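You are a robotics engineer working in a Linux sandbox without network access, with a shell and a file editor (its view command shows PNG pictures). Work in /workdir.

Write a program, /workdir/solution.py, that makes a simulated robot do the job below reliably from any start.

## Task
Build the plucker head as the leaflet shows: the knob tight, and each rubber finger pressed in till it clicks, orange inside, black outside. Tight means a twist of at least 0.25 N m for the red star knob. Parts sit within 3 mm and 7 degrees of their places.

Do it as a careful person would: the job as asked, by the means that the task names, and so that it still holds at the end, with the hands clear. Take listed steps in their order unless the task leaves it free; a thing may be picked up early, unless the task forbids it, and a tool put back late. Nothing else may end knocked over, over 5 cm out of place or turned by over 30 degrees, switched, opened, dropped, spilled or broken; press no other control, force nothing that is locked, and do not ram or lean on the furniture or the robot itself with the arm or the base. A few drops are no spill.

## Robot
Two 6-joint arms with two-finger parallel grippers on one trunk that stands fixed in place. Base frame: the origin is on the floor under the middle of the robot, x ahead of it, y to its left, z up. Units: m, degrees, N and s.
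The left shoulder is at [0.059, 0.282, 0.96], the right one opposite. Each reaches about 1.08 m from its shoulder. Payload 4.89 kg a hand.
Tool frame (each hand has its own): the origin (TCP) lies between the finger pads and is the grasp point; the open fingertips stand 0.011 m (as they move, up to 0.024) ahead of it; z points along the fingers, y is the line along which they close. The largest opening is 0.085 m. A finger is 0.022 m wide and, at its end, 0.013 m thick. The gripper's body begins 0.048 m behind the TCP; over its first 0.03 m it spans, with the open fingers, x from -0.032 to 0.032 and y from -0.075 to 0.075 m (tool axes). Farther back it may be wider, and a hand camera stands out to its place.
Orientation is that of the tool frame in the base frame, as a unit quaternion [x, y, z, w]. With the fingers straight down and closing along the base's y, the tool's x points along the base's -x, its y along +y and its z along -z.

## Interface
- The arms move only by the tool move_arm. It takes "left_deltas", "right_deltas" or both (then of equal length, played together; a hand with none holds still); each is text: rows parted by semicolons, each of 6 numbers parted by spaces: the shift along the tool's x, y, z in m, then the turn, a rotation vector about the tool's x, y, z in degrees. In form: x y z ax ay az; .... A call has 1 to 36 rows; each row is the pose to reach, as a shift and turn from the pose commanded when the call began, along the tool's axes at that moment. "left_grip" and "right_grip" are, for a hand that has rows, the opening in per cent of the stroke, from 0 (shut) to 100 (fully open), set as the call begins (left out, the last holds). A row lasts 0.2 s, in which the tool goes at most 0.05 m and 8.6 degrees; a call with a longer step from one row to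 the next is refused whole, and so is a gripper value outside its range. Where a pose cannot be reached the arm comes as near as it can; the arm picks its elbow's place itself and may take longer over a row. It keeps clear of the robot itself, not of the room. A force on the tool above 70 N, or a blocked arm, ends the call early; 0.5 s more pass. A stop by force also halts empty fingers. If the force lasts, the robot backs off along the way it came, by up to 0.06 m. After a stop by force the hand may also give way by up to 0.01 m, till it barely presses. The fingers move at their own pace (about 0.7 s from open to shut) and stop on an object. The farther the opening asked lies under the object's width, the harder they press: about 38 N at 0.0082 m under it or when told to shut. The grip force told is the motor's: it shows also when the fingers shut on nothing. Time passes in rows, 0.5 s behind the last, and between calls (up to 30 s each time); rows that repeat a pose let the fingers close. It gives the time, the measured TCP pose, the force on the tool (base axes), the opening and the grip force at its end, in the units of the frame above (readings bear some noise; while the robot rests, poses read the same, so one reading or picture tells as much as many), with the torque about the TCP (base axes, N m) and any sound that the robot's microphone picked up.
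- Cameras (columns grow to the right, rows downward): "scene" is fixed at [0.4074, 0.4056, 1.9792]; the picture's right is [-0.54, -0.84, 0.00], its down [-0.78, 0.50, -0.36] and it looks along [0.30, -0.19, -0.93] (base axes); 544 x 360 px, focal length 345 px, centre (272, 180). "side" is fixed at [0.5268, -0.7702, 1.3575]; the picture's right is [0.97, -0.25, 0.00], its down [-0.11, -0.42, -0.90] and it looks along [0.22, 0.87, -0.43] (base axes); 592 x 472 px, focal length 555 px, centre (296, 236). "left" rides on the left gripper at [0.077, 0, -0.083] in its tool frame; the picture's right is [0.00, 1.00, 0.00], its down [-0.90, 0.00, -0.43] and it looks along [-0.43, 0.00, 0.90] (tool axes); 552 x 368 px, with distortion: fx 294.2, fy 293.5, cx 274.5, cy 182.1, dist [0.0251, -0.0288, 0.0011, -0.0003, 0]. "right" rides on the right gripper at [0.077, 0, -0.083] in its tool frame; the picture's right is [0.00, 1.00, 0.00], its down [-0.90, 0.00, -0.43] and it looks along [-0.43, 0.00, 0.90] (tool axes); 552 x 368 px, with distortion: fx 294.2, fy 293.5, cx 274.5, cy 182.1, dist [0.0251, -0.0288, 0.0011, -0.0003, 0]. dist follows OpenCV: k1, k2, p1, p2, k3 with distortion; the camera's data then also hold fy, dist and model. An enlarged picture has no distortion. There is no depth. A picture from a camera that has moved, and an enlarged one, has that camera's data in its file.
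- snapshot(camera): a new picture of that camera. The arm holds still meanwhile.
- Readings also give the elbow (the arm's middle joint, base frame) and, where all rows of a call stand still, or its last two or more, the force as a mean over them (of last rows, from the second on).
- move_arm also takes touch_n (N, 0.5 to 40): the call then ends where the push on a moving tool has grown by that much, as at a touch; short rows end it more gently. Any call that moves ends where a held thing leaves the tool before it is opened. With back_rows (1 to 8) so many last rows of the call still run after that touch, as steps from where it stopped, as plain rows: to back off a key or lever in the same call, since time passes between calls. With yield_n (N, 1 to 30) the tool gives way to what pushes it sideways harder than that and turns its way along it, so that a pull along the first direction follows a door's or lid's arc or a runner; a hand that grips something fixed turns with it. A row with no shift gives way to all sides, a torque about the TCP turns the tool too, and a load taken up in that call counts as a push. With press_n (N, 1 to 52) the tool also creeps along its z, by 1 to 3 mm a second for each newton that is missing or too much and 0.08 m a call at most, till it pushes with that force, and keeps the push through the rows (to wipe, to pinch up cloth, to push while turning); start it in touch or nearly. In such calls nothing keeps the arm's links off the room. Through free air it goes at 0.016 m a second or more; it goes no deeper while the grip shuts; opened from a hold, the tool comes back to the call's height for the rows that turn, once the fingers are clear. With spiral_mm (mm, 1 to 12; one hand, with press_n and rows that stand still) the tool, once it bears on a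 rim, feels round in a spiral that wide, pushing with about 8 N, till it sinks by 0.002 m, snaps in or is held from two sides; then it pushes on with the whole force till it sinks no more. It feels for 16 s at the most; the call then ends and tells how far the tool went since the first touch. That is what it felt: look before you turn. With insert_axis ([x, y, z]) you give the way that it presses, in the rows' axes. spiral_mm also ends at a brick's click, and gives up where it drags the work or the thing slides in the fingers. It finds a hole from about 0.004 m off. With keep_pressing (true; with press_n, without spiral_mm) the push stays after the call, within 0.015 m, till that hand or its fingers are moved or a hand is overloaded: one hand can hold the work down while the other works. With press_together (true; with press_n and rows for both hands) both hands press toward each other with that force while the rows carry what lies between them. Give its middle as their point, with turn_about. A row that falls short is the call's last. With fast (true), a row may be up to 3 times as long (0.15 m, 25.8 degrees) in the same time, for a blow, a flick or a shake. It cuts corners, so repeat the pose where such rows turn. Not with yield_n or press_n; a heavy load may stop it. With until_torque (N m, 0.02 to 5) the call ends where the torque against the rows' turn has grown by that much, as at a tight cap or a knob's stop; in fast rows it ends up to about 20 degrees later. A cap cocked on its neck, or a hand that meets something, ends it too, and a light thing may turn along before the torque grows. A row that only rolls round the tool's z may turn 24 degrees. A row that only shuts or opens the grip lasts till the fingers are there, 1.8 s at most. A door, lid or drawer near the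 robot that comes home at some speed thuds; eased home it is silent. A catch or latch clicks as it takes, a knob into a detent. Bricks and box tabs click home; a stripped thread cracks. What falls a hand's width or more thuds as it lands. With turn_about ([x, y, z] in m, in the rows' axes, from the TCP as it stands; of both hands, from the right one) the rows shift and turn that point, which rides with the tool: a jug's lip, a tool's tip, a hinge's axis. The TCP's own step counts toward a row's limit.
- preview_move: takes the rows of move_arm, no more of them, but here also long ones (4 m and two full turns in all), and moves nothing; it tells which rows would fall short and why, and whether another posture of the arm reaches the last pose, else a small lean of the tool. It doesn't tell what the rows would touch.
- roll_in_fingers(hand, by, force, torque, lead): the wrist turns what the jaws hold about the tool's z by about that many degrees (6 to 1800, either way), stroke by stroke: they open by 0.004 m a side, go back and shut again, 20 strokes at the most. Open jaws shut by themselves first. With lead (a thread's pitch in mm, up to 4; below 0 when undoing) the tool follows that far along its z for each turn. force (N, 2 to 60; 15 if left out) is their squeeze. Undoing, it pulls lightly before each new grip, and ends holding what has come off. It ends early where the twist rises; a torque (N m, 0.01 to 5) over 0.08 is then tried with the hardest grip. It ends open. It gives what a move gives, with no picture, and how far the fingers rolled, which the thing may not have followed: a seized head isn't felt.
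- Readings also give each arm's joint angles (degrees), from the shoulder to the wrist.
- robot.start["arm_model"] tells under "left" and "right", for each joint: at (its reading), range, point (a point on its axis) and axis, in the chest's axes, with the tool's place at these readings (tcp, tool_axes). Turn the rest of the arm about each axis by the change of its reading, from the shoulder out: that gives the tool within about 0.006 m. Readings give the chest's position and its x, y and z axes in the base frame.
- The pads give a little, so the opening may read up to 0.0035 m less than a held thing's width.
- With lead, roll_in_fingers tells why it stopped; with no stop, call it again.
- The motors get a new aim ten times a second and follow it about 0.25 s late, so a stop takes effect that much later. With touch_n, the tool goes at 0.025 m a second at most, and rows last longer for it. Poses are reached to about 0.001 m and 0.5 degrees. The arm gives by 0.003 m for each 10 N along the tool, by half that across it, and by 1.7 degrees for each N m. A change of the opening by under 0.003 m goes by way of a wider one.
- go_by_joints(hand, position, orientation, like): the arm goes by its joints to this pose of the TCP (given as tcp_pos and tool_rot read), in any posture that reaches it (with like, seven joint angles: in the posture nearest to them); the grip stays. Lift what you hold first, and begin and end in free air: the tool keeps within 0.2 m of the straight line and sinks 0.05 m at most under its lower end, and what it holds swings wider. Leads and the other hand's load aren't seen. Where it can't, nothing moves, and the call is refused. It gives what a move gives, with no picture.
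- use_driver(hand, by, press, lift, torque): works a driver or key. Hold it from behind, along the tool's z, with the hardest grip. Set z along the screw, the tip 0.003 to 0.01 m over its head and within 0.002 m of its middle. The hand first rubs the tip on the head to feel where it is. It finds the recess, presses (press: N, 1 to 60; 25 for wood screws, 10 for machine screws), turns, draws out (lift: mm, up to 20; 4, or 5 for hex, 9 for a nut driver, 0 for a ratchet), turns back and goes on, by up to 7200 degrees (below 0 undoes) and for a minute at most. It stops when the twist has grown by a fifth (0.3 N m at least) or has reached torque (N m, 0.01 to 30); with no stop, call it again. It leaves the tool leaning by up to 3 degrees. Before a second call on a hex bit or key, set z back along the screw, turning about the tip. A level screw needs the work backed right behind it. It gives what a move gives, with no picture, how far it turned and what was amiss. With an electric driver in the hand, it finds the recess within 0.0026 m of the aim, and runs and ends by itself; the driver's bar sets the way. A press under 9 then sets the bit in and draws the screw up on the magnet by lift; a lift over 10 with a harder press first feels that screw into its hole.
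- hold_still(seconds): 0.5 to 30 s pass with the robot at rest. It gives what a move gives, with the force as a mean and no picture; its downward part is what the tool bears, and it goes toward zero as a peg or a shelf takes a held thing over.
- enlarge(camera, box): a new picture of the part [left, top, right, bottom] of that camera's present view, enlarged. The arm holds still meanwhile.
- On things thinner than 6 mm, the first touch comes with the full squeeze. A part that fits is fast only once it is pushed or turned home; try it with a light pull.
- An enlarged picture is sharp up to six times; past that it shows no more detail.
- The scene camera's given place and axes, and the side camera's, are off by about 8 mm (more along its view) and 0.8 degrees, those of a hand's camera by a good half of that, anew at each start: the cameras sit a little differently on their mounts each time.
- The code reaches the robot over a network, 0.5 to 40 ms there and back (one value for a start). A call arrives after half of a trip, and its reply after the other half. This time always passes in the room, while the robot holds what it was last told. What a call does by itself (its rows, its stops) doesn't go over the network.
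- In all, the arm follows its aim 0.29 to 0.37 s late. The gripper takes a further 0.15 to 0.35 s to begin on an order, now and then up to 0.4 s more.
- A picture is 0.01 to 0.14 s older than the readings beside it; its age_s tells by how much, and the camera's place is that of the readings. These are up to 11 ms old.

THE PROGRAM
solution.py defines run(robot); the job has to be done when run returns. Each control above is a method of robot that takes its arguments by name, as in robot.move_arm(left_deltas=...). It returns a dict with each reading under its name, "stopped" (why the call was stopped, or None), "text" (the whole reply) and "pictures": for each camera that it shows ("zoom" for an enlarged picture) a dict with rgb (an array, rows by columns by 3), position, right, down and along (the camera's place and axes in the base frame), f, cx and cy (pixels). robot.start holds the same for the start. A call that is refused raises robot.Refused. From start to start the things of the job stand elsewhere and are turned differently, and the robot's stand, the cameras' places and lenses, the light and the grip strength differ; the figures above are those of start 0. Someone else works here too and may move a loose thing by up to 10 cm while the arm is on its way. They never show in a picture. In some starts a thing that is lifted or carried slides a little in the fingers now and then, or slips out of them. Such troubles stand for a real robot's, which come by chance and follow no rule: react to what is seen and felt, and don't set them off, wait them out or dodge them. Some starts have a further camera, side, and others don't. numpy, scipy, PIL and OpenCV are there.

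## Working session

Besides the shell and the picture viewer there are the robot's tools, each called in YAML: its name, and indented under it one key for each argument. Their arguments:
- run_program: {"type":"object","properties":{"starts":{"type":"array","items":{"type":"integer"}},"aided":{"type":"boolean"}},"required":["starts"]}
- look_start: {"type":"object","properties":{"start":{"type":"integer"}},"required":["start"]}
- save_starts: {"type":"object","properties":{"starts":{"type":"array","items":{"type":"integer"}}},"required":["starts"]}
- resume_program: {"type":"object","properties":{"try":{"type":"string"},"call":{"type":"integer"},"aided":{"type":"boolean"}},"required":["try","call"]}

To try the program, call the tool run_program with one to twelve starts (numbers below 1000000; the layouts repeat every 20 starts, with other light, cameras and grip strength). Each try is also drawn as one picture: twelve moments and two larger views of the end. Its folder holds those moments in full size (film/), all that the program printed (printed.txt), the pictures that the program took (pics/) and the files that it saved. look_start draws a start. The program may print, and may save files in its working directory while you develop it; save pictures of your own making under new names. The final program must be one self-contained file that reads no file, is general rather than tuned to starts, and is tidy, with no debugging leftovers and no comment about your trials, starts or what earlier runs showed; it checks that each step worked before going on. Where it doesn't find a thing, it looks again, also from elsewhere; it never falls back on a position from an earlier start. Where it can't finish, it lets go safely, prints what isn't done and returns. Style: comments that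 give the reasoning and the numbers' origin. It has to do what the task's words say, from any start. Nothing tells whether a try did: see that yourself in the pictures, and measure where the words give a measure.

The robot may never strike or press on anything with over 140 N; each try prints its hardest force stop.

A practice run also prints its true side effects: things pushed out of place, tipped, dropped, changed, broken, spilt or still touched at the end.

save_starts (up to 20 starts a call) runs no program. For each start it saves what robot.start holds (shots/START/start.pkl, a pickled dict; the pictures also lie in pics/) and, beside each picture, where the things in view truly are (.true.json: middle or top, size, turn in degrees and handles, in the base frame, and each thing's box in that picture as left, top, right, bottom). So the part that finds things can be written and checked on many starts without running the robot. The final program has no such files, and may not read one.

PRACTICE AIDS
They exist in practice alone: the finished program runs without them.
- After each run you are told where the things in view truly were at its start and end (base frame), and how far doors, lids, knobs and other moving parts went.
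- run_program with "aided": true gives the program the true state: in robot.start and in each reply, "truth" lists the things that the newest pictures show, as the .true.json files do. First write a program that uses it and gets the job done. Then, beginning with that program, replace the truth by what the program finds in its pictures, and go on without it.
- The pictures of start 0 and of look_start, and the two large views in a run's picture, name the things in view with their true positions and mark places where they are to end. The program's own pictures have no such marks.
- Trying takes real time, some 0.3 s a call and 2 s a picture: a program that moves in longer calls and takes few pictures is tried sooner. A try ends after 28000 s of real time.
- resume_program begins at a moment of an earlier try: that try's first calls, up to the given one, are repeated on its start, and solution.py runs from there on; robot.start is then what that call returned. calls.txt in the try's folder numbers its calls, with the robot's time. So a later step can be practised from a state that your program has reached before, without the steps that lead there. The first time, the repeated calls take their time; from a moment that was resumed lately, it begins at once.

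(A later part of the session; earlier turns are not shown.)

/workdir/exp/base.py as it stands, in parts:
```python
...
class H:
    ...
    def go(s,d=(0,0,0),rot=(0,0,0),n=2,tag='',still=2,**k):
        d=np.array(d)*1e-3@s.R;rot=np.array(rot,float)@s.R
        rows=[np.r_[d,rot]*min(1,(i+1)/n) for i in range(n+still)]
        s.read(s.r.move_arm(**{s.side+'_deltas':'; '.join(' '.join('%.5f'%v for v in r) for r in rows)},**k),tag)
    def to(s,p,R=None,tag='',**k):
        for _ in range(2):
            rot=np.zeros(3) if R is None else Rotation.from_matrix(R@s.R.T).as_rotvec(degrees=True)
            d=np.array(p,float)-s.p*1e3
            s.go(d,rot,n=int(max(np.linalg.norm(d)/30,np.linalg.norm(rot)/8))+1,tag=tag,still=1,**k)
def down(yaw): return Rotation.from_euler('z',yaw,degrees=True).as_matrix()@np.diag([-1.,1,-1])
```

View /workdir/pics/a.png

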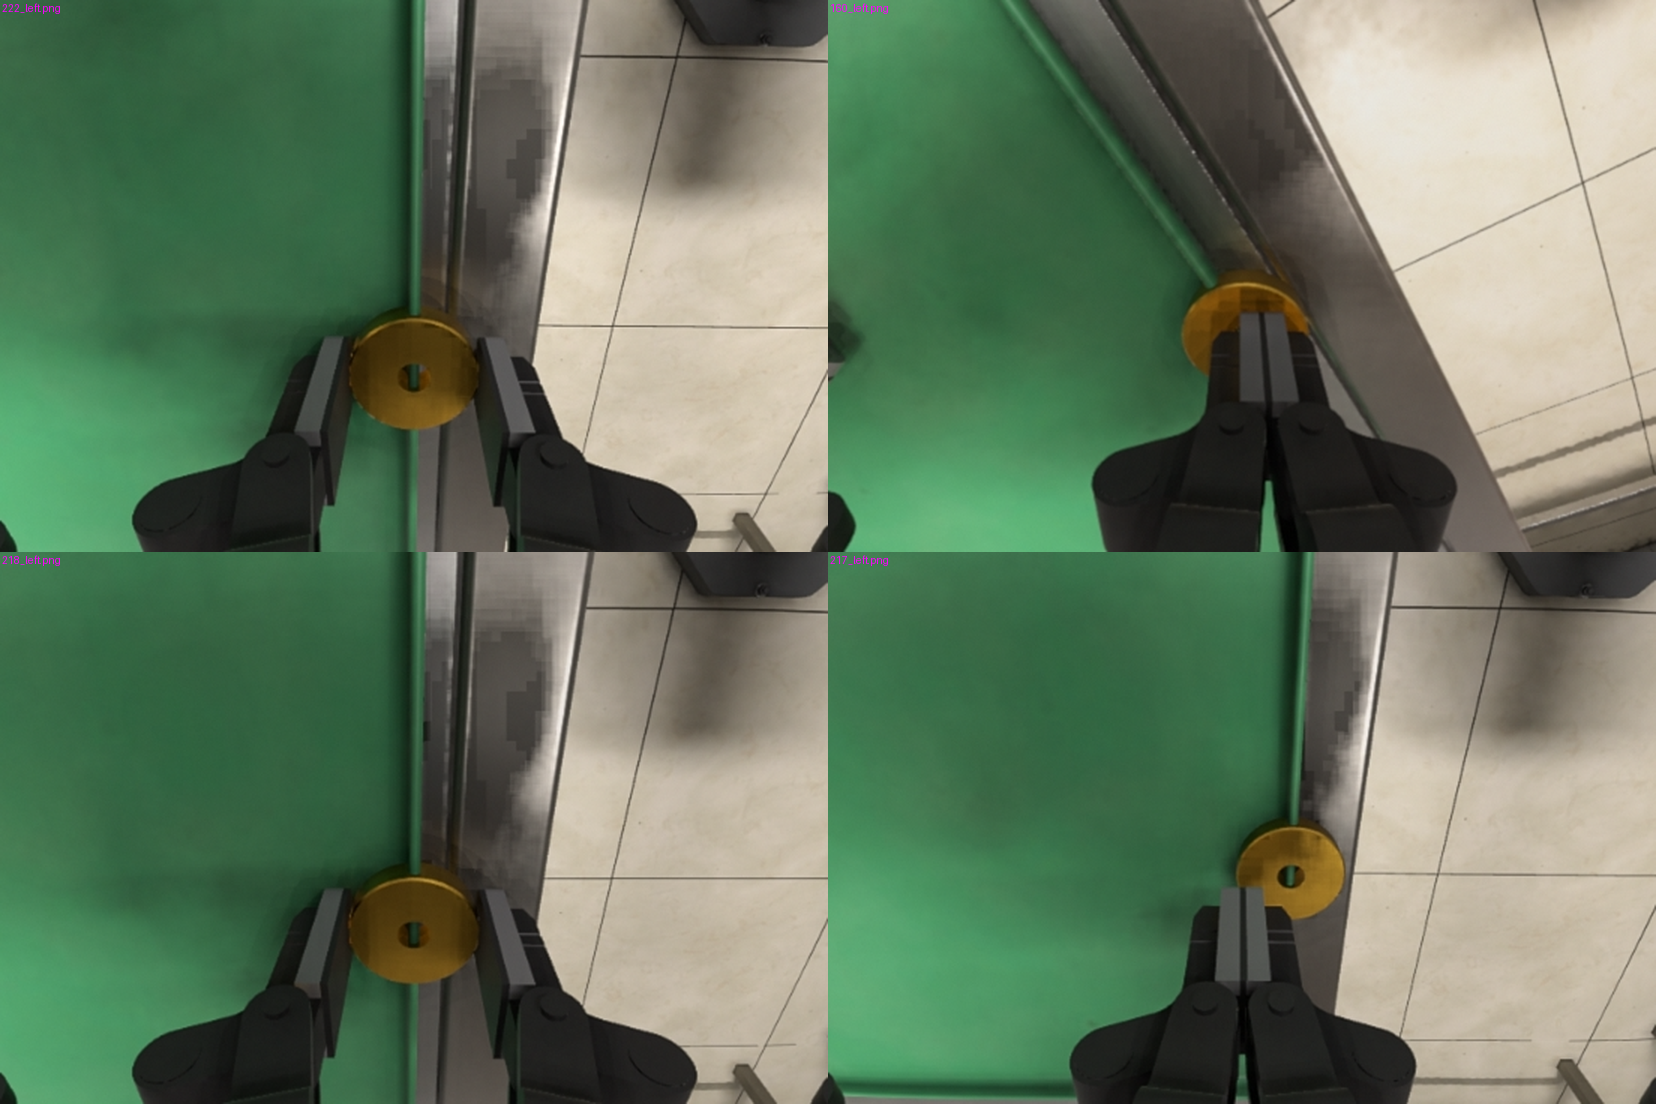

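```bash
cd /workdir && cat exp/base.py > solution.py; cat >> solution.py <<'E'
def run(robot):
    h=H(robot);r=H(robot,'right')
    h.to((648,341,900),down(90),left_grip=60)
    z=np.array([.16,.62,-.77]);z/=np.linalg.norm(z);x=np.array([-.16,-.62,0.]);x-=z*(x@z);x/=np.linalg.norm(x);R=np.array([x,np.cross(z,x),z]).T
    R=R@Rotation.from_euler('z',-45,degrees=True).as_matrix();print(R)
    r.to((680,185,1050),R,right_grip=0)
    r.to((780,270,1000),R)
    r.to((780,270,873),R)
    r.go(tag='press',still=12,press_n=50,keep_pressing=True,insert_axis=(np.array([0,0,-1.])@r.R).tolist())
    h.to((648,341,867),down(90));h.go(tag='shut',still=6,left_grip=0);print(h.rep['left_grip_force'])
    for k in range(24):
        h.go((0,0,1),tag='up1')
        if h.rep['left_opening']<0.02 or h.p[2]>0.882: break
    robot.snapshot(camera='left')
E
```

```text
(no output)
```

resume_program:
  try: "019_start59"
  call: 168

```text
start 59: the program ran to its end; ended at 298 s after 32 calls; force stops 0; side effects: plucker left is still touched; picture: runs/026_start59/film.png
truly, at the start (base frame, m): plucker hub middle [0.747, 0.02, 0.891], turned -90.0 degrees; blue seal ring middle [0.704, 0.521, 0.846], turned -148.0 degrees; white finger plate middle [0.832, 0.325, 0.859], turned -70.0 degrees; brass washer middle [0.648, 0.341, 0.849], turned -150.0 degrees; red star knob middle [0.63, 0.193, 0.853], turned 70.0 degrees; black rubber finger middle [0.751, -0.118, 0.888], turned 155.0 degrees; black rubber finger middle [0.624, -0.231, 0.888], turned 53.0 degrees; black rubber finger middle [0.625, -0.334, 0.888], turned -1.0 degrees; black rubber finger middle [0.67, -0.09, 0.888], turned 101.0 degrees; black rubber finger middle [0.825, -0.36, 0.894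], turned 139.0 degrees; black rubber finger middle [0.816, -0.092, 0.888], turned 99.0 degrees; black rubber finger middle [0.857, 0.013, 0.888], turned 93.0 degrees; black rubber finger middle [0.824, -0.3, 0.894], turned -90.0 degrees; orange rubber finger middle [0.642, -0.158, 0.888], turned -80.0 degrees; orange rubber finger middle [0.634, -0.035, 0.888], turned 104.0 degrees; orange rubber finger middle [0.845, -0.476, 0.888], turned -43.0 degrees
truly, at the end (base frame, m): plucker hub middle [0.747, 0.02, 0.891], turned -90.0 degrees; white finger plate middle [0.747, 0.02, 0.904], turned -91.0 degrees; brass washer middle [0.648, 0.342, 0.85], turned -150.0 degrees; red star knob middle [0.63, 0.193, 0.853], turned 71.0 degrees; black rubber finger middle [0.751, -0.118, 0.888], turned 155.0 degrees; black rubber finger middle [0.624, -0.231, 0.888], turned 53.0 degrees; black rubber finger middle [0.625, -0.334, 0.888], turned -1.0 degrees; black rubber finger middle [0.67, -0.09, 0.888], turned 101.0 degrees; black rubber finger middle [0.825, -0.36, 0.894], turned 139.0 degrees; black rubber finger middle [0.816, -0.092, 0.888], turned 99.0 degrees; black rubber finger middle [0.659, 0.14, 0.889], turned 100.0 degrees; black rubber finger middle [0.824, -0.3, 0.894], turned -90.0 degrees; orange rubber finger middle [0.642, -0.158, 0.888], turned -80.0 degrees; orange rubber finger middle [0.634, -0.035, 0.888], turned 104.0 degrees; orange rubber finger middle [0.845, -0.476, 0.888], turned -43.0 degrees; orange rubber finger middle [0.734, -0.435, 0.888], turned 141.0 degrees
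] o 0.0512 
 [648.4 341.4 900. ] F [-0.7 -0.2  0.3] T [-0.02, 0.02, 0.04] o 0.0512 
[[ 0.55 -0.82  0.16]
 [-0.7  -0.35  0.62]
 [-0.45 -0.45 -0.77]]
 [ 679.   185.1 1051. ] F [-0.8 -0.1  0.4] T [0.01, -0.02, 0.01] o 0.0 
 [ 680.6  184.8 1049.8] F [ 0.   0.1 -0.2] T [0.03, -0.04, 0.0] o 0.0 
 [780.5 270.5 999.8] F [ 0.3 -0.3 -0.6] T [-0.01, 0.02, 0.01] o 0.0 
 [779.6 269.5 999.8] F [0.4 0.2 0.2] T [0.05, 0.0, -0.01] o 0.0 
 [780.6 270.3 873.2] F [-0.4  0.5  0.6] T [-0.03, 0.02, 0.05] o 0.0 
 [779.6 270.2 873.2] F [-0.2  0.4 -0.2] T [0.0, -0.02, 0.01] o 0.0 
press [779.  269.9 869.8] F [-7.53 -3.65 38.45] T [0.07, 0.1, -0.05] o 0.0 
 [648. 341. 867.] F [ 0.2 -0.5  0.2] T [0.02, 0.0, -0.01] o 0.0512 
 [647.9 340.5 867.1] F [-0.3  0.4  0.7] T [0.02, -0.01, 0.02] o 0.0512 
shut [648.3 340.6 867.1] F [ 0.8  -1.74  0.14] T [-0.02, -0.1, 0.02] o 0.0362 
42.9
up1 [648.3 340.6 867.1] F [ 4.31 -2.7  -3.16] T [-0.07, -0.14, -0.01] o 0.0362 
up1 [648.3 340.7 867.1] F [ 4.67 -2.79 -3.39] T [-0.01, -0.12, 0.02] o 0.0362 
up1 [648.3 340.7 867.1] F [ 5.08 -2.63 -5.59] T [-0.07, -0.13, 0.01] o 0.0362 
up1 [648.3 340.7 867.2] F [ 6.28 -2.66 -9.62] T [-0.05, -0.17, 0.01] o 0.0362 
up1 [648.3 340.7 867.2] F [  7.03  -2.77 -12.22] T [-0.02, -0.2, 0.01] o 0.0362 
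up1 [648.3 340.7 867.2] F [  6.97  -2.48 -12.47] T [-0.08, -0.2, 0.0] o 0.0362 
up1 [648.3 340.7 867.3] F [  8.06  -2.56 -14.53] T [-0.04, -0.23, -0.01] o 0.0362 
up1 [648.3 340.7 867.4] F [  8.23  -2.42 -16.61] T [-0.03, -0.22, 0.02] o 0.0362 
up1 [648.3 340.8 867.5] F [  9.52  -2.74 -18.56] T [-0.06, -0.2, 0.02] o 0.0362 
up1 [648.3 340.7 867.6] F [ 10.18  -0.18 -21.27] T [-0.04, -0.16, -0.02] o 0.0362 
up1 [648.5 340.8 867.5] F [ 10.7   -2.9  -23.26] T [-0.04, -0.15, 0.03] o 0.0362 
up1 [648.6 340.9 867.9] F [  7.96  -2.16 -24.67] T [-0.06, -0.14, -0.01] o 0.0362 
up1 [648.3 341.2 869.5] F [ 10.83  -2.29 -24.84] T [-0.06, -0.16, -0.01] o 0.0362 
up1 [648.4 341.  870.4] F [ 10.82  -0.38 -25.15] T [0.0, -0.18, 0.01] o 0.0362 
up1 [648.5 341.  870.6] F [  7.56   0.06 -25.14] T [-0.01, -0.15, 0.0] o 0.0362 
up1 [648.6 341.1 871.7] F [  7.9   0.  -25.1] T [-0.03, -0.12, 0.03] o 0.0362 
up1 [648.3 341.1 873.8] F [  9.73   0.06 -24.62] T [0.02, -0.18, 0.01] o 0.0362 
up1 [648.4 341.  874.8] F [ 10.91   0.03 -24.27] T [0.0, -0.18, 0.0] o 0.0362 
up1 [648.  340.4 887.5] F [ 2.51  0.12 -5.47] T [0.03, -0.02, 0.0] o 0.0002 ['stopped in row 4 (left hand): the held thing left the tool; the commanded pose is now the measured one']
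```

```bash
cd /workdir && ls && wc -l src/*.py && cat build.py && cat src/a_shapes.py
```

```text
build.py
dev
exp
lf.sh
lg.sh
mont.py
pics
runs
shots
solution.py
src
src_v1
src_v2
start0
  188 src/a_shapes.py
  303 src/b_vision.py
  304 src/c_arm.py
  720 src/d_job.py
   25 src/z_dev.py
 1540 total
import glob,sys,re
final=len(sys.argv)>1 and sys.argv[1]=='final'
s=''.join(open(f).read() for f in sorted(glob.glob('/workdir/src/[a-z]_*.py')))
if final:
    s=re.sub(r'#DEVBEGIN.*?#DEVEND\n','',s,flags=re.S)
    s=''.join(l for l in s.splitlines(True) if not l.rstrip().endswith('#DEV'))
compile(s,'solution.py','exec');open('/workdir/solution.py','w').write(s);print(len(s.splitlines()),'lines')
"""Builds the plucker head in the leaflet's order: seal ring, plate, washer, knob, four orange
fingers in the inner holes, eight black fingers in the outer holes.

All measuring is done with the hand cameras, by fitting the outlines of the parts' known shapes to
edges in pictures from several sides. The plate's holes also serve as the calibration target.
Lengths are in m, angles in degrees unless they are rotation vectors.
"""
import copy
import itertools

import cv2
import numpy as np
from scipy import ndimage, optimize, signal
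from scipy.spatial.transform import Rotation

MM = 0.001
UP = np.array([0.0, 0.0, 1.0])
TABLE = 0.84                      # height of the bench top

# ---------------------------------------------------------------------------------------------
# Shapes, measured in calibrated close-up pictures. A part's origin is the middle of its
# underside and its z is its axis.
# ---------------------------------------------------------------------------------------------
FINGERS = ("orange", "black")
HEIGHT = dict(hub=101.5 * MM, ring=12 * MM, plate=14 * MM, washer=9 * MM, knob=21 * MM,
              orange=97 * MM, black=97 * MM)
RADIUS = dict(ring=27 * MM, plate=97 * MM, washer=18 * MM, knob=22 * MM)
LABEL = np.array([0, -63.8, 15.2]) * MM       # middle of the black label on the hub's base
HOLES = {                         # radius of the hole circle, bearings from the square hole's side
    "orange": (45.8 * MM, np.arange(4) * 90.0),
    "black": (76.7 * MM, np.arange(8) * 45.0 + 22.5)}
# A finger's profile as (height, radius): stub, collar, shank, the ribs' crests, tip.
PROFILE = np.array([(0, 0), (0.01, 6), (2, 7.8), (11.99, 7.8), (12, 13.2), (16, 13.2), (19, 11.2), (38, 10.7),
                    (43, 10.9), (90.6, 8.1), (94.5, 7), (96.99, 4.7), (97, 0)]) * MM
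PROFILE_RIMS = np.array([1, 2, 4, 9, 10, 11])       # corners that can show against the background
PROFILE_SIDES = np.r_[4, 8, 13, 15, 21:38:4, 43:91:5.95] * MM


def unit(v):
    return v / np.maximum(np.linalg.norm(v, axis=-1, keepdims=True), 1e-12)


def turn(vector):
    return Rotation.from_rotvec(vector).as_matrix()


def about_z(degrees):
    return turn(UP * np.radians(degrees))


def angle_between(a, b):
    return np.degrees(np.arccos(np.clip(a @ b, -1, 1)))


def swing(a, b):
    """The shortest rotation that takes direction a to direction b."""
    return turn(unit(np.cross(a, b)) * np.radians(angle_between(a, b)))


def bearings(degrees):
    a = np.radians(degrees)
    return np.stack([np.cos(a), np.sin(a), 0 * a], -1)


def circle(radius, z, count, middle=0.0, sign=1, lobes=0.0):
    """Points and in-plane normals of a level circle, with six lobes of that relative height."""
    a = np.arange(count) * 360.0 / count
    wave = np.radians(6 * a)[:, None]
    size = 1 + lobes * np.cos(wave)
    normals = unit(bearings(a) * size + bearings(a + 90) * 6 * lobes * np.sin(wave))
    return np.hstack([middle + radius * size * bearings(a) + z * UP, sign * normals])


def rectangle(middle, half, z, sign=1):
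    """Points, 6 mm apart, and in-plane normals of a level rectangle."""
    rows = []
    for k in range(4):
        out, along = bearings(90.0 * k), bearings(90.0 * k + 90)
        length = half[1 - k % 2] - 4 * MM
        for s in np.linspace(-length, length, int(length / (3 * MM)) + 2):
            rows.append(np.r_[middle + out * half[k % 2] + along * s + z * UP, sign * out])
    return np.array(rows)


def hole_middles(colour):
    radius, angles = HOLES[colour]
    return radius * bearings(angles)


# Edges of the top faces. Normals point to the side where the part's own tone (View.tone) is lower.
EDGES = dict(
    ring=np.vstack([circle(26.8 * MM, 11.6 * MM, 48), circle(15.45 * MM, 11.6 * MM, 32, sign=-1)]),
    washer=np.vstack([circle(17.9 * MM, 8.1 * MM, 48), circle(4.45 * MM, 8.1 * MM, 12, sign=-1)]),
    knob=np.vstack([circle(18.65 * MM, 20.9 * MM, 60, lobes=0.114),
                    circle(3.85 * MM, 20.9 * MM, 12, sign=-1, lobes=0.114)]),
    plate=np.vstack([circle(8.24 * MM, 14 * MM, 16, middle, -1)
                     for colour in FINGERS for middle in hole_middles(colour)]),
    hub=np.vstack([rectangle(LABEL, (44.6 * MM, 8.75 * MM), 0, -1),
                   rectangle(0.0, (79 * MM, 79 * MM), 13.9 * MM),        # base
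                   circle(37.4 * MM, 34.6 * MM, 32)]))                   # dome
REPEATS = dict(ring=1, washer=1, knob=60, plate=90, hub=360)   # turn after which a part looks the same


class Part:
    """A thing of the job and the best knowledge of its pose in the base frame."""

    def __init__(self, kind, p, R=np.eye(3)):
        self.kind, self.p, self.R = kind, np.array(p, float), np.array(R)
        self.share = 0.0                # of its outline that was seen when it was found

    def copy(self):
        return Part(self.kind, self.p, self.R)

    @property
    def axis(self):
        return self.R[:, 2]

    @property
    def tilt(self):
        return angle_between(self.axis, UP)

    @property
    def middle(self):
        return self.at(HEIGHT[self.kind] / 2)

    def at(self, height):
        return self.p + np.multiply.outer(height, self.axis)

    def outline(self, eye):
        """Edge points as seen from the eye, each with its normal across the line of sight."""
        eye = (eye - self.p) @ self.R
        edges = finger_silhouette(eye) if self.kind in FINGERS else EDGES[self.kind]
        points, normals = edges[:, :3].copy(), edges[:, 3:6]
        if self.kind in ("ring", "washer"):     # where their low outer wall shows, its lower edge stands out
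            wall = (((eye - points) * normals).sum(1) > 0) & ((points * normals).sum(1) > 0)
            points[wall, 2] = HEIGHT[self.kind] - points[wall, 2]
        tangents = edges[:, 6:] if self.kind in FINGERS else np.cross(UP, normals)
        across = unit(np.cross(tangents, eye - points))
        across *= np.sign((across * normals).sum(1))[:, None]
        return self.p + points @ self.R.T, across @ self.R.T


def finger_radius(height):
    return np.interp(height, *PROFILE.T)


def finger_silhouette(eye):
    """Points, normals and tangents of a finger's silhouette, all in its own frame."""
    facing = np.degrees(np.arctan2(eye[1], eye[0]))
    heights = np.repeat(PROFILE_SIDES, 2)[:, None]
    radii = finger_radius(heights)
    graze = np.degrees(np.arccos(np.minimum(radii[:, 0] / np.hypot(*eye[:2]), 1)))
    out = bearings(facing + graze * np.resize([1, -1], len(graze)))
    sides = np.hstack([radii * out + heights * UP, out, 0 * out + UP])

    rims = np.repeat(PROFILE_RIMS, 20)
    out = bearings(facing + 18.0 * np.arange(len(rims)))
    points = PROFILE[rims, 1:] * out + PROFILE[rims, :1] * UP
    faces = unit(np.diff(PROFILE, axis=0))
    below, above = (faces[k, :1] * out - faces[k, 1:] * UP for k in (rims - 1, rims))
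    # A rim is part of the silhouette where just one of its two faces is turned to the eye ...
    shown = ((eye - points) * below).sum(1) * ((eye - points) * above).sum(1) < 0
    rows = np.vstack([sides, np.hstack([points, below + above, np.cross(UP, out)])[shown]])
    # ... and where the line of sight meets no other part of the finger.
    sight = rows[:, None, :3] + unit(eye - rows[:, :3])[:, None] * np.arange(-60, 61, 3)[:, None] * MM
    return rows[(np.hypot(sight[..., 0], sight[..., 1]) > finger_radius(sight[..., 2]) - 0.3 * MM).all(1)]


def fingertip(opening):
    """How far the jaws' tips stand ahead of the TCP: they swing on links 57 mm long."""
    swung = np.sqrt(57.15 ** 2 - (opening / MM / 2 - 5) ** 2) - 43.1
    return (11 + swung * 13 / 14) * MM


def hand_boxes(opening):
    """The hand as boxes [low corner, high corner] in the tool frame; the first six are the jaws."""
    w, tip = opening / MM / 2, fingertip(opening) / MM
    boxes = []
    for x, y0, y1, z0, z1 in ((11, w, w + 13, tip - 37, tip),            # pad
                              (19, w + 1, w + 31, tip - 58, tip - 35),   # knuckle
                              (19, w + 15, 75, -90, -30)):               # outer link
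        boxes += [[(-x, y0, z0), (x, y1, z1)], [(-x, -y1, z0), (x, -y0, z1)]]
    boxes += [[(-32, -45, -100), (32, 45, -48)], [(-38, -38, -200), (38, 38, -90)],    # body
              [(-55, -25, -115), (-30, 25, -80)], [(30, -15, -112), (96, 15, -80)],    # plug, camera
              [(-58, -58, -320), (58, 58, -185)]]                                      # wrist
    return np.array(boxes) * MM
```

```bash
cd /workdir && cat src/c_arm.py
```

```text
# ---------------------------------------------------------------------------------------------
# Arms
# ---------------------------------------------------------------------------------------------
STROKE = 85 * MM
STILL = np.zeros(6)
PLATE_WEIGHT = 3.6                # N; the other parts weigh less than the force readings' noise
THREAD_PITCH = 1.25               # mm, of the hub's M8 stud


class Mishap(Exception):
    """A step did not work out; it is begun again after a new look."""


def leaning(pitch):
    """Tool axes with the fingers down, then pitched towards +x, away from the hand's camera."""
    return turn([0, -np.radians(pitch), 0]) @ np.diag([-1.0, 1.0, -1.0])


def balls_of(part):
    """The part as balls (x, y, z, radius), for keeping the hands clear of it."""
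    def ring(radius, z, size):
        points = circle(radius * MM, z * MM, max(1, int(6 * radius / size)))[:, :3]
        return np.c_[points, np.full(len(points), size * MM)]

    if part.kind in FINGERS:
        balls = [ring(0, z, max(finger_radius(z * MM) / MM, 8)) for z in np.linspace(7, 89, 14)]
    elif part.kind == "hub":
        base = rectangle(0.0, (73 * MM, 73 * MM), 7 * MM)[:, :3]
        balls = [np.c_[base, np.full(len(base), 7.5 * MM)], ring(30, 24, 13)]
        balls += [ring(0, z, 12) for z in range(40, 95, 10)]
    elif part.kind == "plate":
        balls = [ring(89, 7, 8), ring(68, 2, 13), ring(45, 2, 13), ring(12, 21, 10)]
    else:
        size = HEIGHT[part.kind] / MM / 2
        balls = [ring(RADIUS[part.kind] / MM - size, size, size)]
    balls = np.vstack(balls)
    return np.c_[part.p + balls[:, :3] @ part.R.T, balls[:, 3]]


def clearance(p, R, opening, balls):
    """The least gap between the hand and the balls, for a list of tool poses."""
    balls = balls[np.linalg.norm(balls[:, :3] - p.mean(0), axis=1) < 0.3]
    gap = np.full(len(p), 0.1)
    if len(balls):
        local = (balls[:, :3] - p[:, None]) @ R
        for low, high in hand_boxes(opening):
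            outside = np.maximum(np.maximum(low - local, local - high), 0)
            gap = np.minimum(gap, (np.linalg.norm(outside, axis=-1) - balls[:, 3]).min(1))
    return gap


def hang(R, boxes):
    """How far the boxes' lowest corner lies under the TCP, for tool axes R."""
    return -(R[..., 2, :] @ boxes[:, CORNERS, range(3)].reshape(-1, 3).T).min(-1)


def sag(part):
    """Extra room under a carried part: a finger can slide 30 mm before it leaves the pads."""
    return 20 * MM if part.kind in FINGERS else 0


def hand_balls(p, R, opening):
    """The hand at that pose as points on its boxes, for keeping the other hand clear of it."""
    boxes = hand_boxes(opening)
    lattice = np.indices((3, 3, 3)).reshape(3, -1).T / 2
    points = (boxes[:, :1] + lattice * np.diff(boxes, axis=1)).reshape(-1, 3)
    return np.c_[p + points @ R.T, np.zeros(len(points))]


def between(start, end, step, degrees):
    """Evenly spaced poses after start, up to end."""
    (p0, R0), (p1, R1) = start, end
    vector = Rotation.from_matrix(R0.T @ R1).as_rotvec()
    count = int(max(np.linalg.norm(p1 - p0) / step, np.degrees(np.linalg.norm(vector)) / degrees)) + 1
    return [(p0 + (p1 - p0) * k / count, R0 @ turn(vector * k / count)) for k in range(1, count + 1)]


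class Arm:
    """One arm with its hand and camera. held is the part in the jaws, in the tool frame."""

    def __init__(self, robot, side):
        self.robot, self.side = robot, side
        self.sign = 1 if side == "left" else -1
        self.base = np.array(robot.start["chest position"]) + [0.06, 0.42 * self.sign, 0]
        self.held, self.taken_at = None, None
        self.read(robot.start)
        self.camera = robot.start["pictures"][side]
        self.eye = (np.array(self.camera["position"]) - self.p) @ self.R
        self.sight = self.R.T @ np.array([self.camera[key] for key in ("right", "down", "along")]).T
        self.camera_error, self.calibrated = np.zeros(6), False

    def read(self, reply):
        self.reply = reply
        self.p = np.array(reply[self.side + "_tcp_pos"], float)
        self.R = Rotation.from_quat(reply[self.side + "_tool_rot"]).as_matrix()
        self.opening = reply[self.side + "_opening"]
        self.force = np.array(reply.get(self.side + "_mean force", reply[self.side + "_wrist_force"]), float)

    def posture(self, p, R):
        """For tool poses: the span from shoulder to wrist (0.817 when stretched), the wrist's roll,
        and the sine of the tool's angle out of the arm's plane (the wrist is singular at 1).

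        From the arm model: the last wrist joint is 0.242 behind the TCP and 0.1 from the one
        before it, and the arm's plane passes 0.134 beside the base axis."""
        z = R[..., 2]
        wrist = p - 0.242 * z - self.base
        heading = np.degrees(np.arctan2(wrist[..., 1], wrist[..., 0]) + self.sign * np.arcsin(
            np.minimum(0.134 / np.hypot(wrist[..., 0], wrist[..., 1]), 1)))
        ahead, across = bearings(heading), bearings(heading + 90)
        link = unit(np.cross(z, across))
        wrist = wrist - 0.1 * link
        roll = np.arctan2((np.cross(R[..., 0], link) * z).sum(-1), -(link * R[..., 0]).sum(-1))
        return np.hypot((wrist * ahead).sum(-1), wrist[..., 2]), np.degrees(roll), np.abs((z * across).sum(-1))

    def strain(self, p, R):
        """A cost for tool poses: small for easy ones, infinite for those out of reach."""
        span, roll, sideways = self.posture(p, R)
        cost = (np.maximum(span - 0.78, 0) / 0.012) ** 2 + (roll / 60) ** 2
        return np.where((span < 0.805) & (np.abs(roll) < 150) & (sideways < 0.9), cost, np.inf)

    def heading(self, p):
        return np.degrees(np.arctan2(p[1] - self.base[1], p[0] - self.base[0]))

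    def load(self):
        """The held part in the base frame."""
        return Part(self.held.kind, self.p + self.R @ self.held.p, self.R @ self.held.R)

    def take(self, part):
        self.held = Part(part.kind, (part.p - self.p) @ self.R, self.R.T @ part.R)

    def hang(self, R):
        """How far the hand, or what it holds, reaches or may slide under the TCP."""
        depth = hang(R, hand_boxes(0))
        if self.held is not None:
            balls = balls_of(self.held)
            depth = np.maximum(depth, (balls[:, 3] - R[..., 2, :] @ balls[:, :3].T).max(-1) + sag(self.held))
        return depth

    def order(self, control, **arguments):
        """Uses one of the robot's controls; a refusal is a mishap."""
        try:
            return getattr(self.robot, control)(**arguments)
        except self.robot.Refused as refusal:
            raise Mishap(f"{control} was refused: {refusal}") from refusal

    def call(self, rows, opening=None, **options):
        """One move_arm call. Returns whether it was stopped; a lost part is a mishap."""
        options[self.side + "_deltas"] = "; ".join(" ".join(f"{value:.5f}" for value in row) for row in rows)
        if opening is not None:
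            options[self.side + "_grip"] = float(np.clip(100 * opening / STROKE, 0, 100))
        self.read(self.order("move_arm", **options))
        trace(self, len(rows), {k: v for k, v in options.items() if "deltas" not in k})  #DEV
        if self.held is not None and (self.opening < 8 * MM or "left the" in str(self.reply["stopped"])):
            kind, self.held = self.held.kind, None
            raise Mishap(f"the {kind} part left the {self.side} hand")
        return bool(self.reply["stopped"])

    def set_jaws(self, opening):
        if opening:
            self.held = None
        self.call([STILL], opening)

    def move(self, *poses, opening=None, step=45 * MM, touch=None):
        """Straight lines through the poses. With touch (N), returns whether a touch ended the move."""
        path = []
        for pose in poses:
            path += between(path[-1] if path else (self.p, self.R), pose, step, 8.2)
        path.append(path[-1])           # a still row, so that the next picture is taken at rest
        options = dict(touch_n=touch) if touch else {}
        for first in range(0, len(path), 36):
            # Rows count from the commanded pose, which the reading matches to 1 mm and 0.5 degrees.
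            # A later call therefore begins by repeating the last pose, to take up that difference.
            rows = [np.r_[(p - self.p) @ self.R, Rotation.from_matrix(self.R.T @ R).as_rotvec(degrees=True)]
                    for p, R in path[first:first + 36]]
            if np.linalg.norm(rows[0][:3]) > 49 * MM or np.linalg.norm(rows[0][3:]) > 8.5:
                return self.move(*path[first:], opening=opening, step=step, touch=touch)
            if self.call(rows, opening, **options):
                if touch:
                    return True
                raise Mishap(f"the {self.side} arm was stopped: {self.reply['stopped']}")
        return False

    def rise(self, ceiling):
        """Straight up, till hand and load are over the ceiling height."""
        if self.p[2] < ceiling + self.hang(self.R) - 1 * MM:
            self.move((np.r_[self.p[:2], ceiling + self.hang(self.R)], self.R))

    def settle(self, p, R, opening=None):
        """Goes to the pose, and once more if the first move ended off it."""
        for _ in range(2):
            self.move((p, R), opening=opening)
            if np.linalg.norm(self.p - p) < 0.9 * MM and Rotation.from_matrix(self.R.T @ R).magnitude() < 0.009:
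                return
        if np.linalg.norm(self.p - p) > 4 * MM:
            raise Mishap(f"the {self.side} arm does not reach its aim")

    def travel(self, p, R, ceiling, opening=None):
        """Up, across with everything over the ceiling height, and down to the pose."""
        self.rise(ceiling)              # the jaws keep their width till they are clear
        stops = [(self.p, self.R), (p, R)]
        if abs(self.posture(p, R)[1] - self.posture(self.p, self.R)[1]) > 120:      # turn by way of zero roll
            middle = (self.p + p) / 2
            stops.insert(1, (middle, about_z(self.heading(middle)) @ leaning(20)))

        def raised(pose):
            return pose[0] + UP * max(0, ceiling + self.hang(pose[1]) - pose[0][2]), pose[1]

        stops = [raised(pose) for pose in stops]
        path = [pose for leg in zip(stops, stops[1:]) for pose in between(*leg, 42 * MM, 8)]
        self.move(*map(raised, path), opening=opening)
        if np.linalg.norm(self.p - p) > 5 * MM:
            self.move((p, R))

    def look(self, target=None, radius=None):
        """A picture of a ball round the target, or of all that the camera sees."""
        height, width = self.camera["rgb"].shape[:2]
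        half, middle = np.array([width, height]) / 2, np.array([width, height]) / 2
        if target is not None:
            seen = ((target - self.p) @ self.R - self.eye) @ self.sight
            half = half * np.clip(radius / seen[2] * self.camera["f"] / half[1], 1 / 6, 1)
            middle = np.clip(seen[:2] / seen[2] * self.camera["f"] + [self.camera["cx"], self.camera["cy"]],
                             half, 2 * middle - half)
        box = [int(round(value)) for value in np.r_[middle - half, middle + half]]
        picture = self.order("enlarge", camera=self.side, box=box)["pictures"]["zoom"]
        view = View(picture, self.p, self.R, self.opening, self.camera_error)
        keep(view, self, picture)  #DEV
        return view

    def look_from(self, target, radius, distance, slant, bearing, ceiling):
        """Looks at the target with about that slant from the vertical and that bearing from the arm's
        own heading; flatter, straighter or from farther off as far as reach and ceiling demand."""
        own_slant = angle_between(self.sight[:, 2], UP)
        choices = []
        for flatter in range(0, 75 - slant, 5):
            for straighter in (0, 0.25, 0.5, 0.75, 1):
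                R = about_z(self.heading(target) + bearing * (1 - straighter)) @ leaning(slant + flatter - own_slant)
                farther = np.arange(0, 0.35, 0.02)
                p = target - (self.sight[:, 2] * (distance + farther[:, None]) + self.eye) @ R.T
                good = np.isfinite(self.strain(p, R)) & (self.posture(p, R)[0] < 0.795) \
                    & (p[:, 2] - self.hang(R) > ceiling)
                if good.any():
                    k = good.argmax()
                    choices.append((flatter / 10 + straighter * abs(bearing) / 20 + farther[k] / 0.05, p[k], R))
        if not choices:
            raise Mishap(f"the {self.side} camera cannot be brought to bear")
        _, p, R = min(choices, key=lambda choice: choice[0])
        self.travel(p, R, ceiling, None if self.held else STROKE)
        return self.look(target, radius) if radius else self.look()

    def measure_load(self, fingers=()):
        """Finds where the held part now sits in the jaws, with those other fingers in the background."""
        part = self.load()
        view = self.look(part.middle, RADIUS.get(part.kind, 55 * MM) + 15 * MM)
        for finger in fingers:
            if finger.kind == part.kind:        # no edge shows against its own colour
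                hide(finger, [view])
        # The pads fix it along their closing line. It may have swung or slid down between them; the
        # farther that is, the more clearly it has to explain the picture better.
        searches = [(0, 3 * MM, (2, 0.7, 2, 1.5, 4, 4))]
        for drop in (0, 8, 16, 24, 32) if part.kind in FINGERS else (0,):
            searches.append((drop * MM, 7 * MM, (6, 1, 8, 2, 12, 12)))
        best = max(agreement(part, [view]), 0.4)
        note("in hand", part.kind, "as is", round(agreement(part, [view]), 2), "opening", self.opening * 1e3)  #DEV
        for drop, span, slack in searches:
            if best > 0.8:
                break
            guess = Part(part.kind, part.p - drop * UP, part.R)
            share = fit(guess, [view], span, slack, frame=self.R)
            merit = share - 0.03 - 0.003 * np.linalg.norm(guess.p - part.p) / MM
            if merit > best:
                note("     taken", drop * 1e3, round(share, 2), (guess.p - part.p) * 1e3, np.degrees(Rotation.from_matrix(guess.R @ part.R.T).as_rotvec() @ self.R))  #DEV
                best = merit
                self.take(guess)
        show(view, [self.load()])  #DEV

    def feel_in(self, newtons, millimetres):
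        """Presses the held part straight down, feeling for its seat in a spiral."""
        self.call([STILL] * 3, press_n=newtons, spiral_mm=millimetres, insert_axis=(-UP @ self.R).round(4).tolist())

    def bears_more(self):
        """Whether more than the held part hangs on the hand."""
        return -self.force[2] > PLATE_WEIGHT * (self.held.kind == "plate") + 2.2

    def press(self, newtons):
        """Presses down, and goes on doing so till this hand is moved."""
        self.call([STILL] * 12, press_n=newtons, keep_pressing=True, insert_axis=(-UP @ self.R).round(4).tolist())

    def resists_pull(self):
        """Whether the held part is fast: 3 mm up strains the arm by up to 10 N."""
        raised = self.p + 3 * MM * UP + self.force[2] * 0.3 * MM * UP, self.R
        self.move(raised, raised)
        return -self.force[2] > 4

    def roll(self, degrees, torque):
        """Turns the knob between the jaws along its thread; returns why that stopped."""
        self.read(self.order("roll_in_fingers", hand=self.side, by=degrees, force=20, torque=torque, lead=THREAD_PITCH))
        trace(self, 0, "roll")  #DEV
        return self.reply["stopped"] or ""

    def heard(self, *sounds):
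        return any(line.startswith("heard") and sound in line
                   for line in self.reply["text"].splitlines() for sound in sounds)
```

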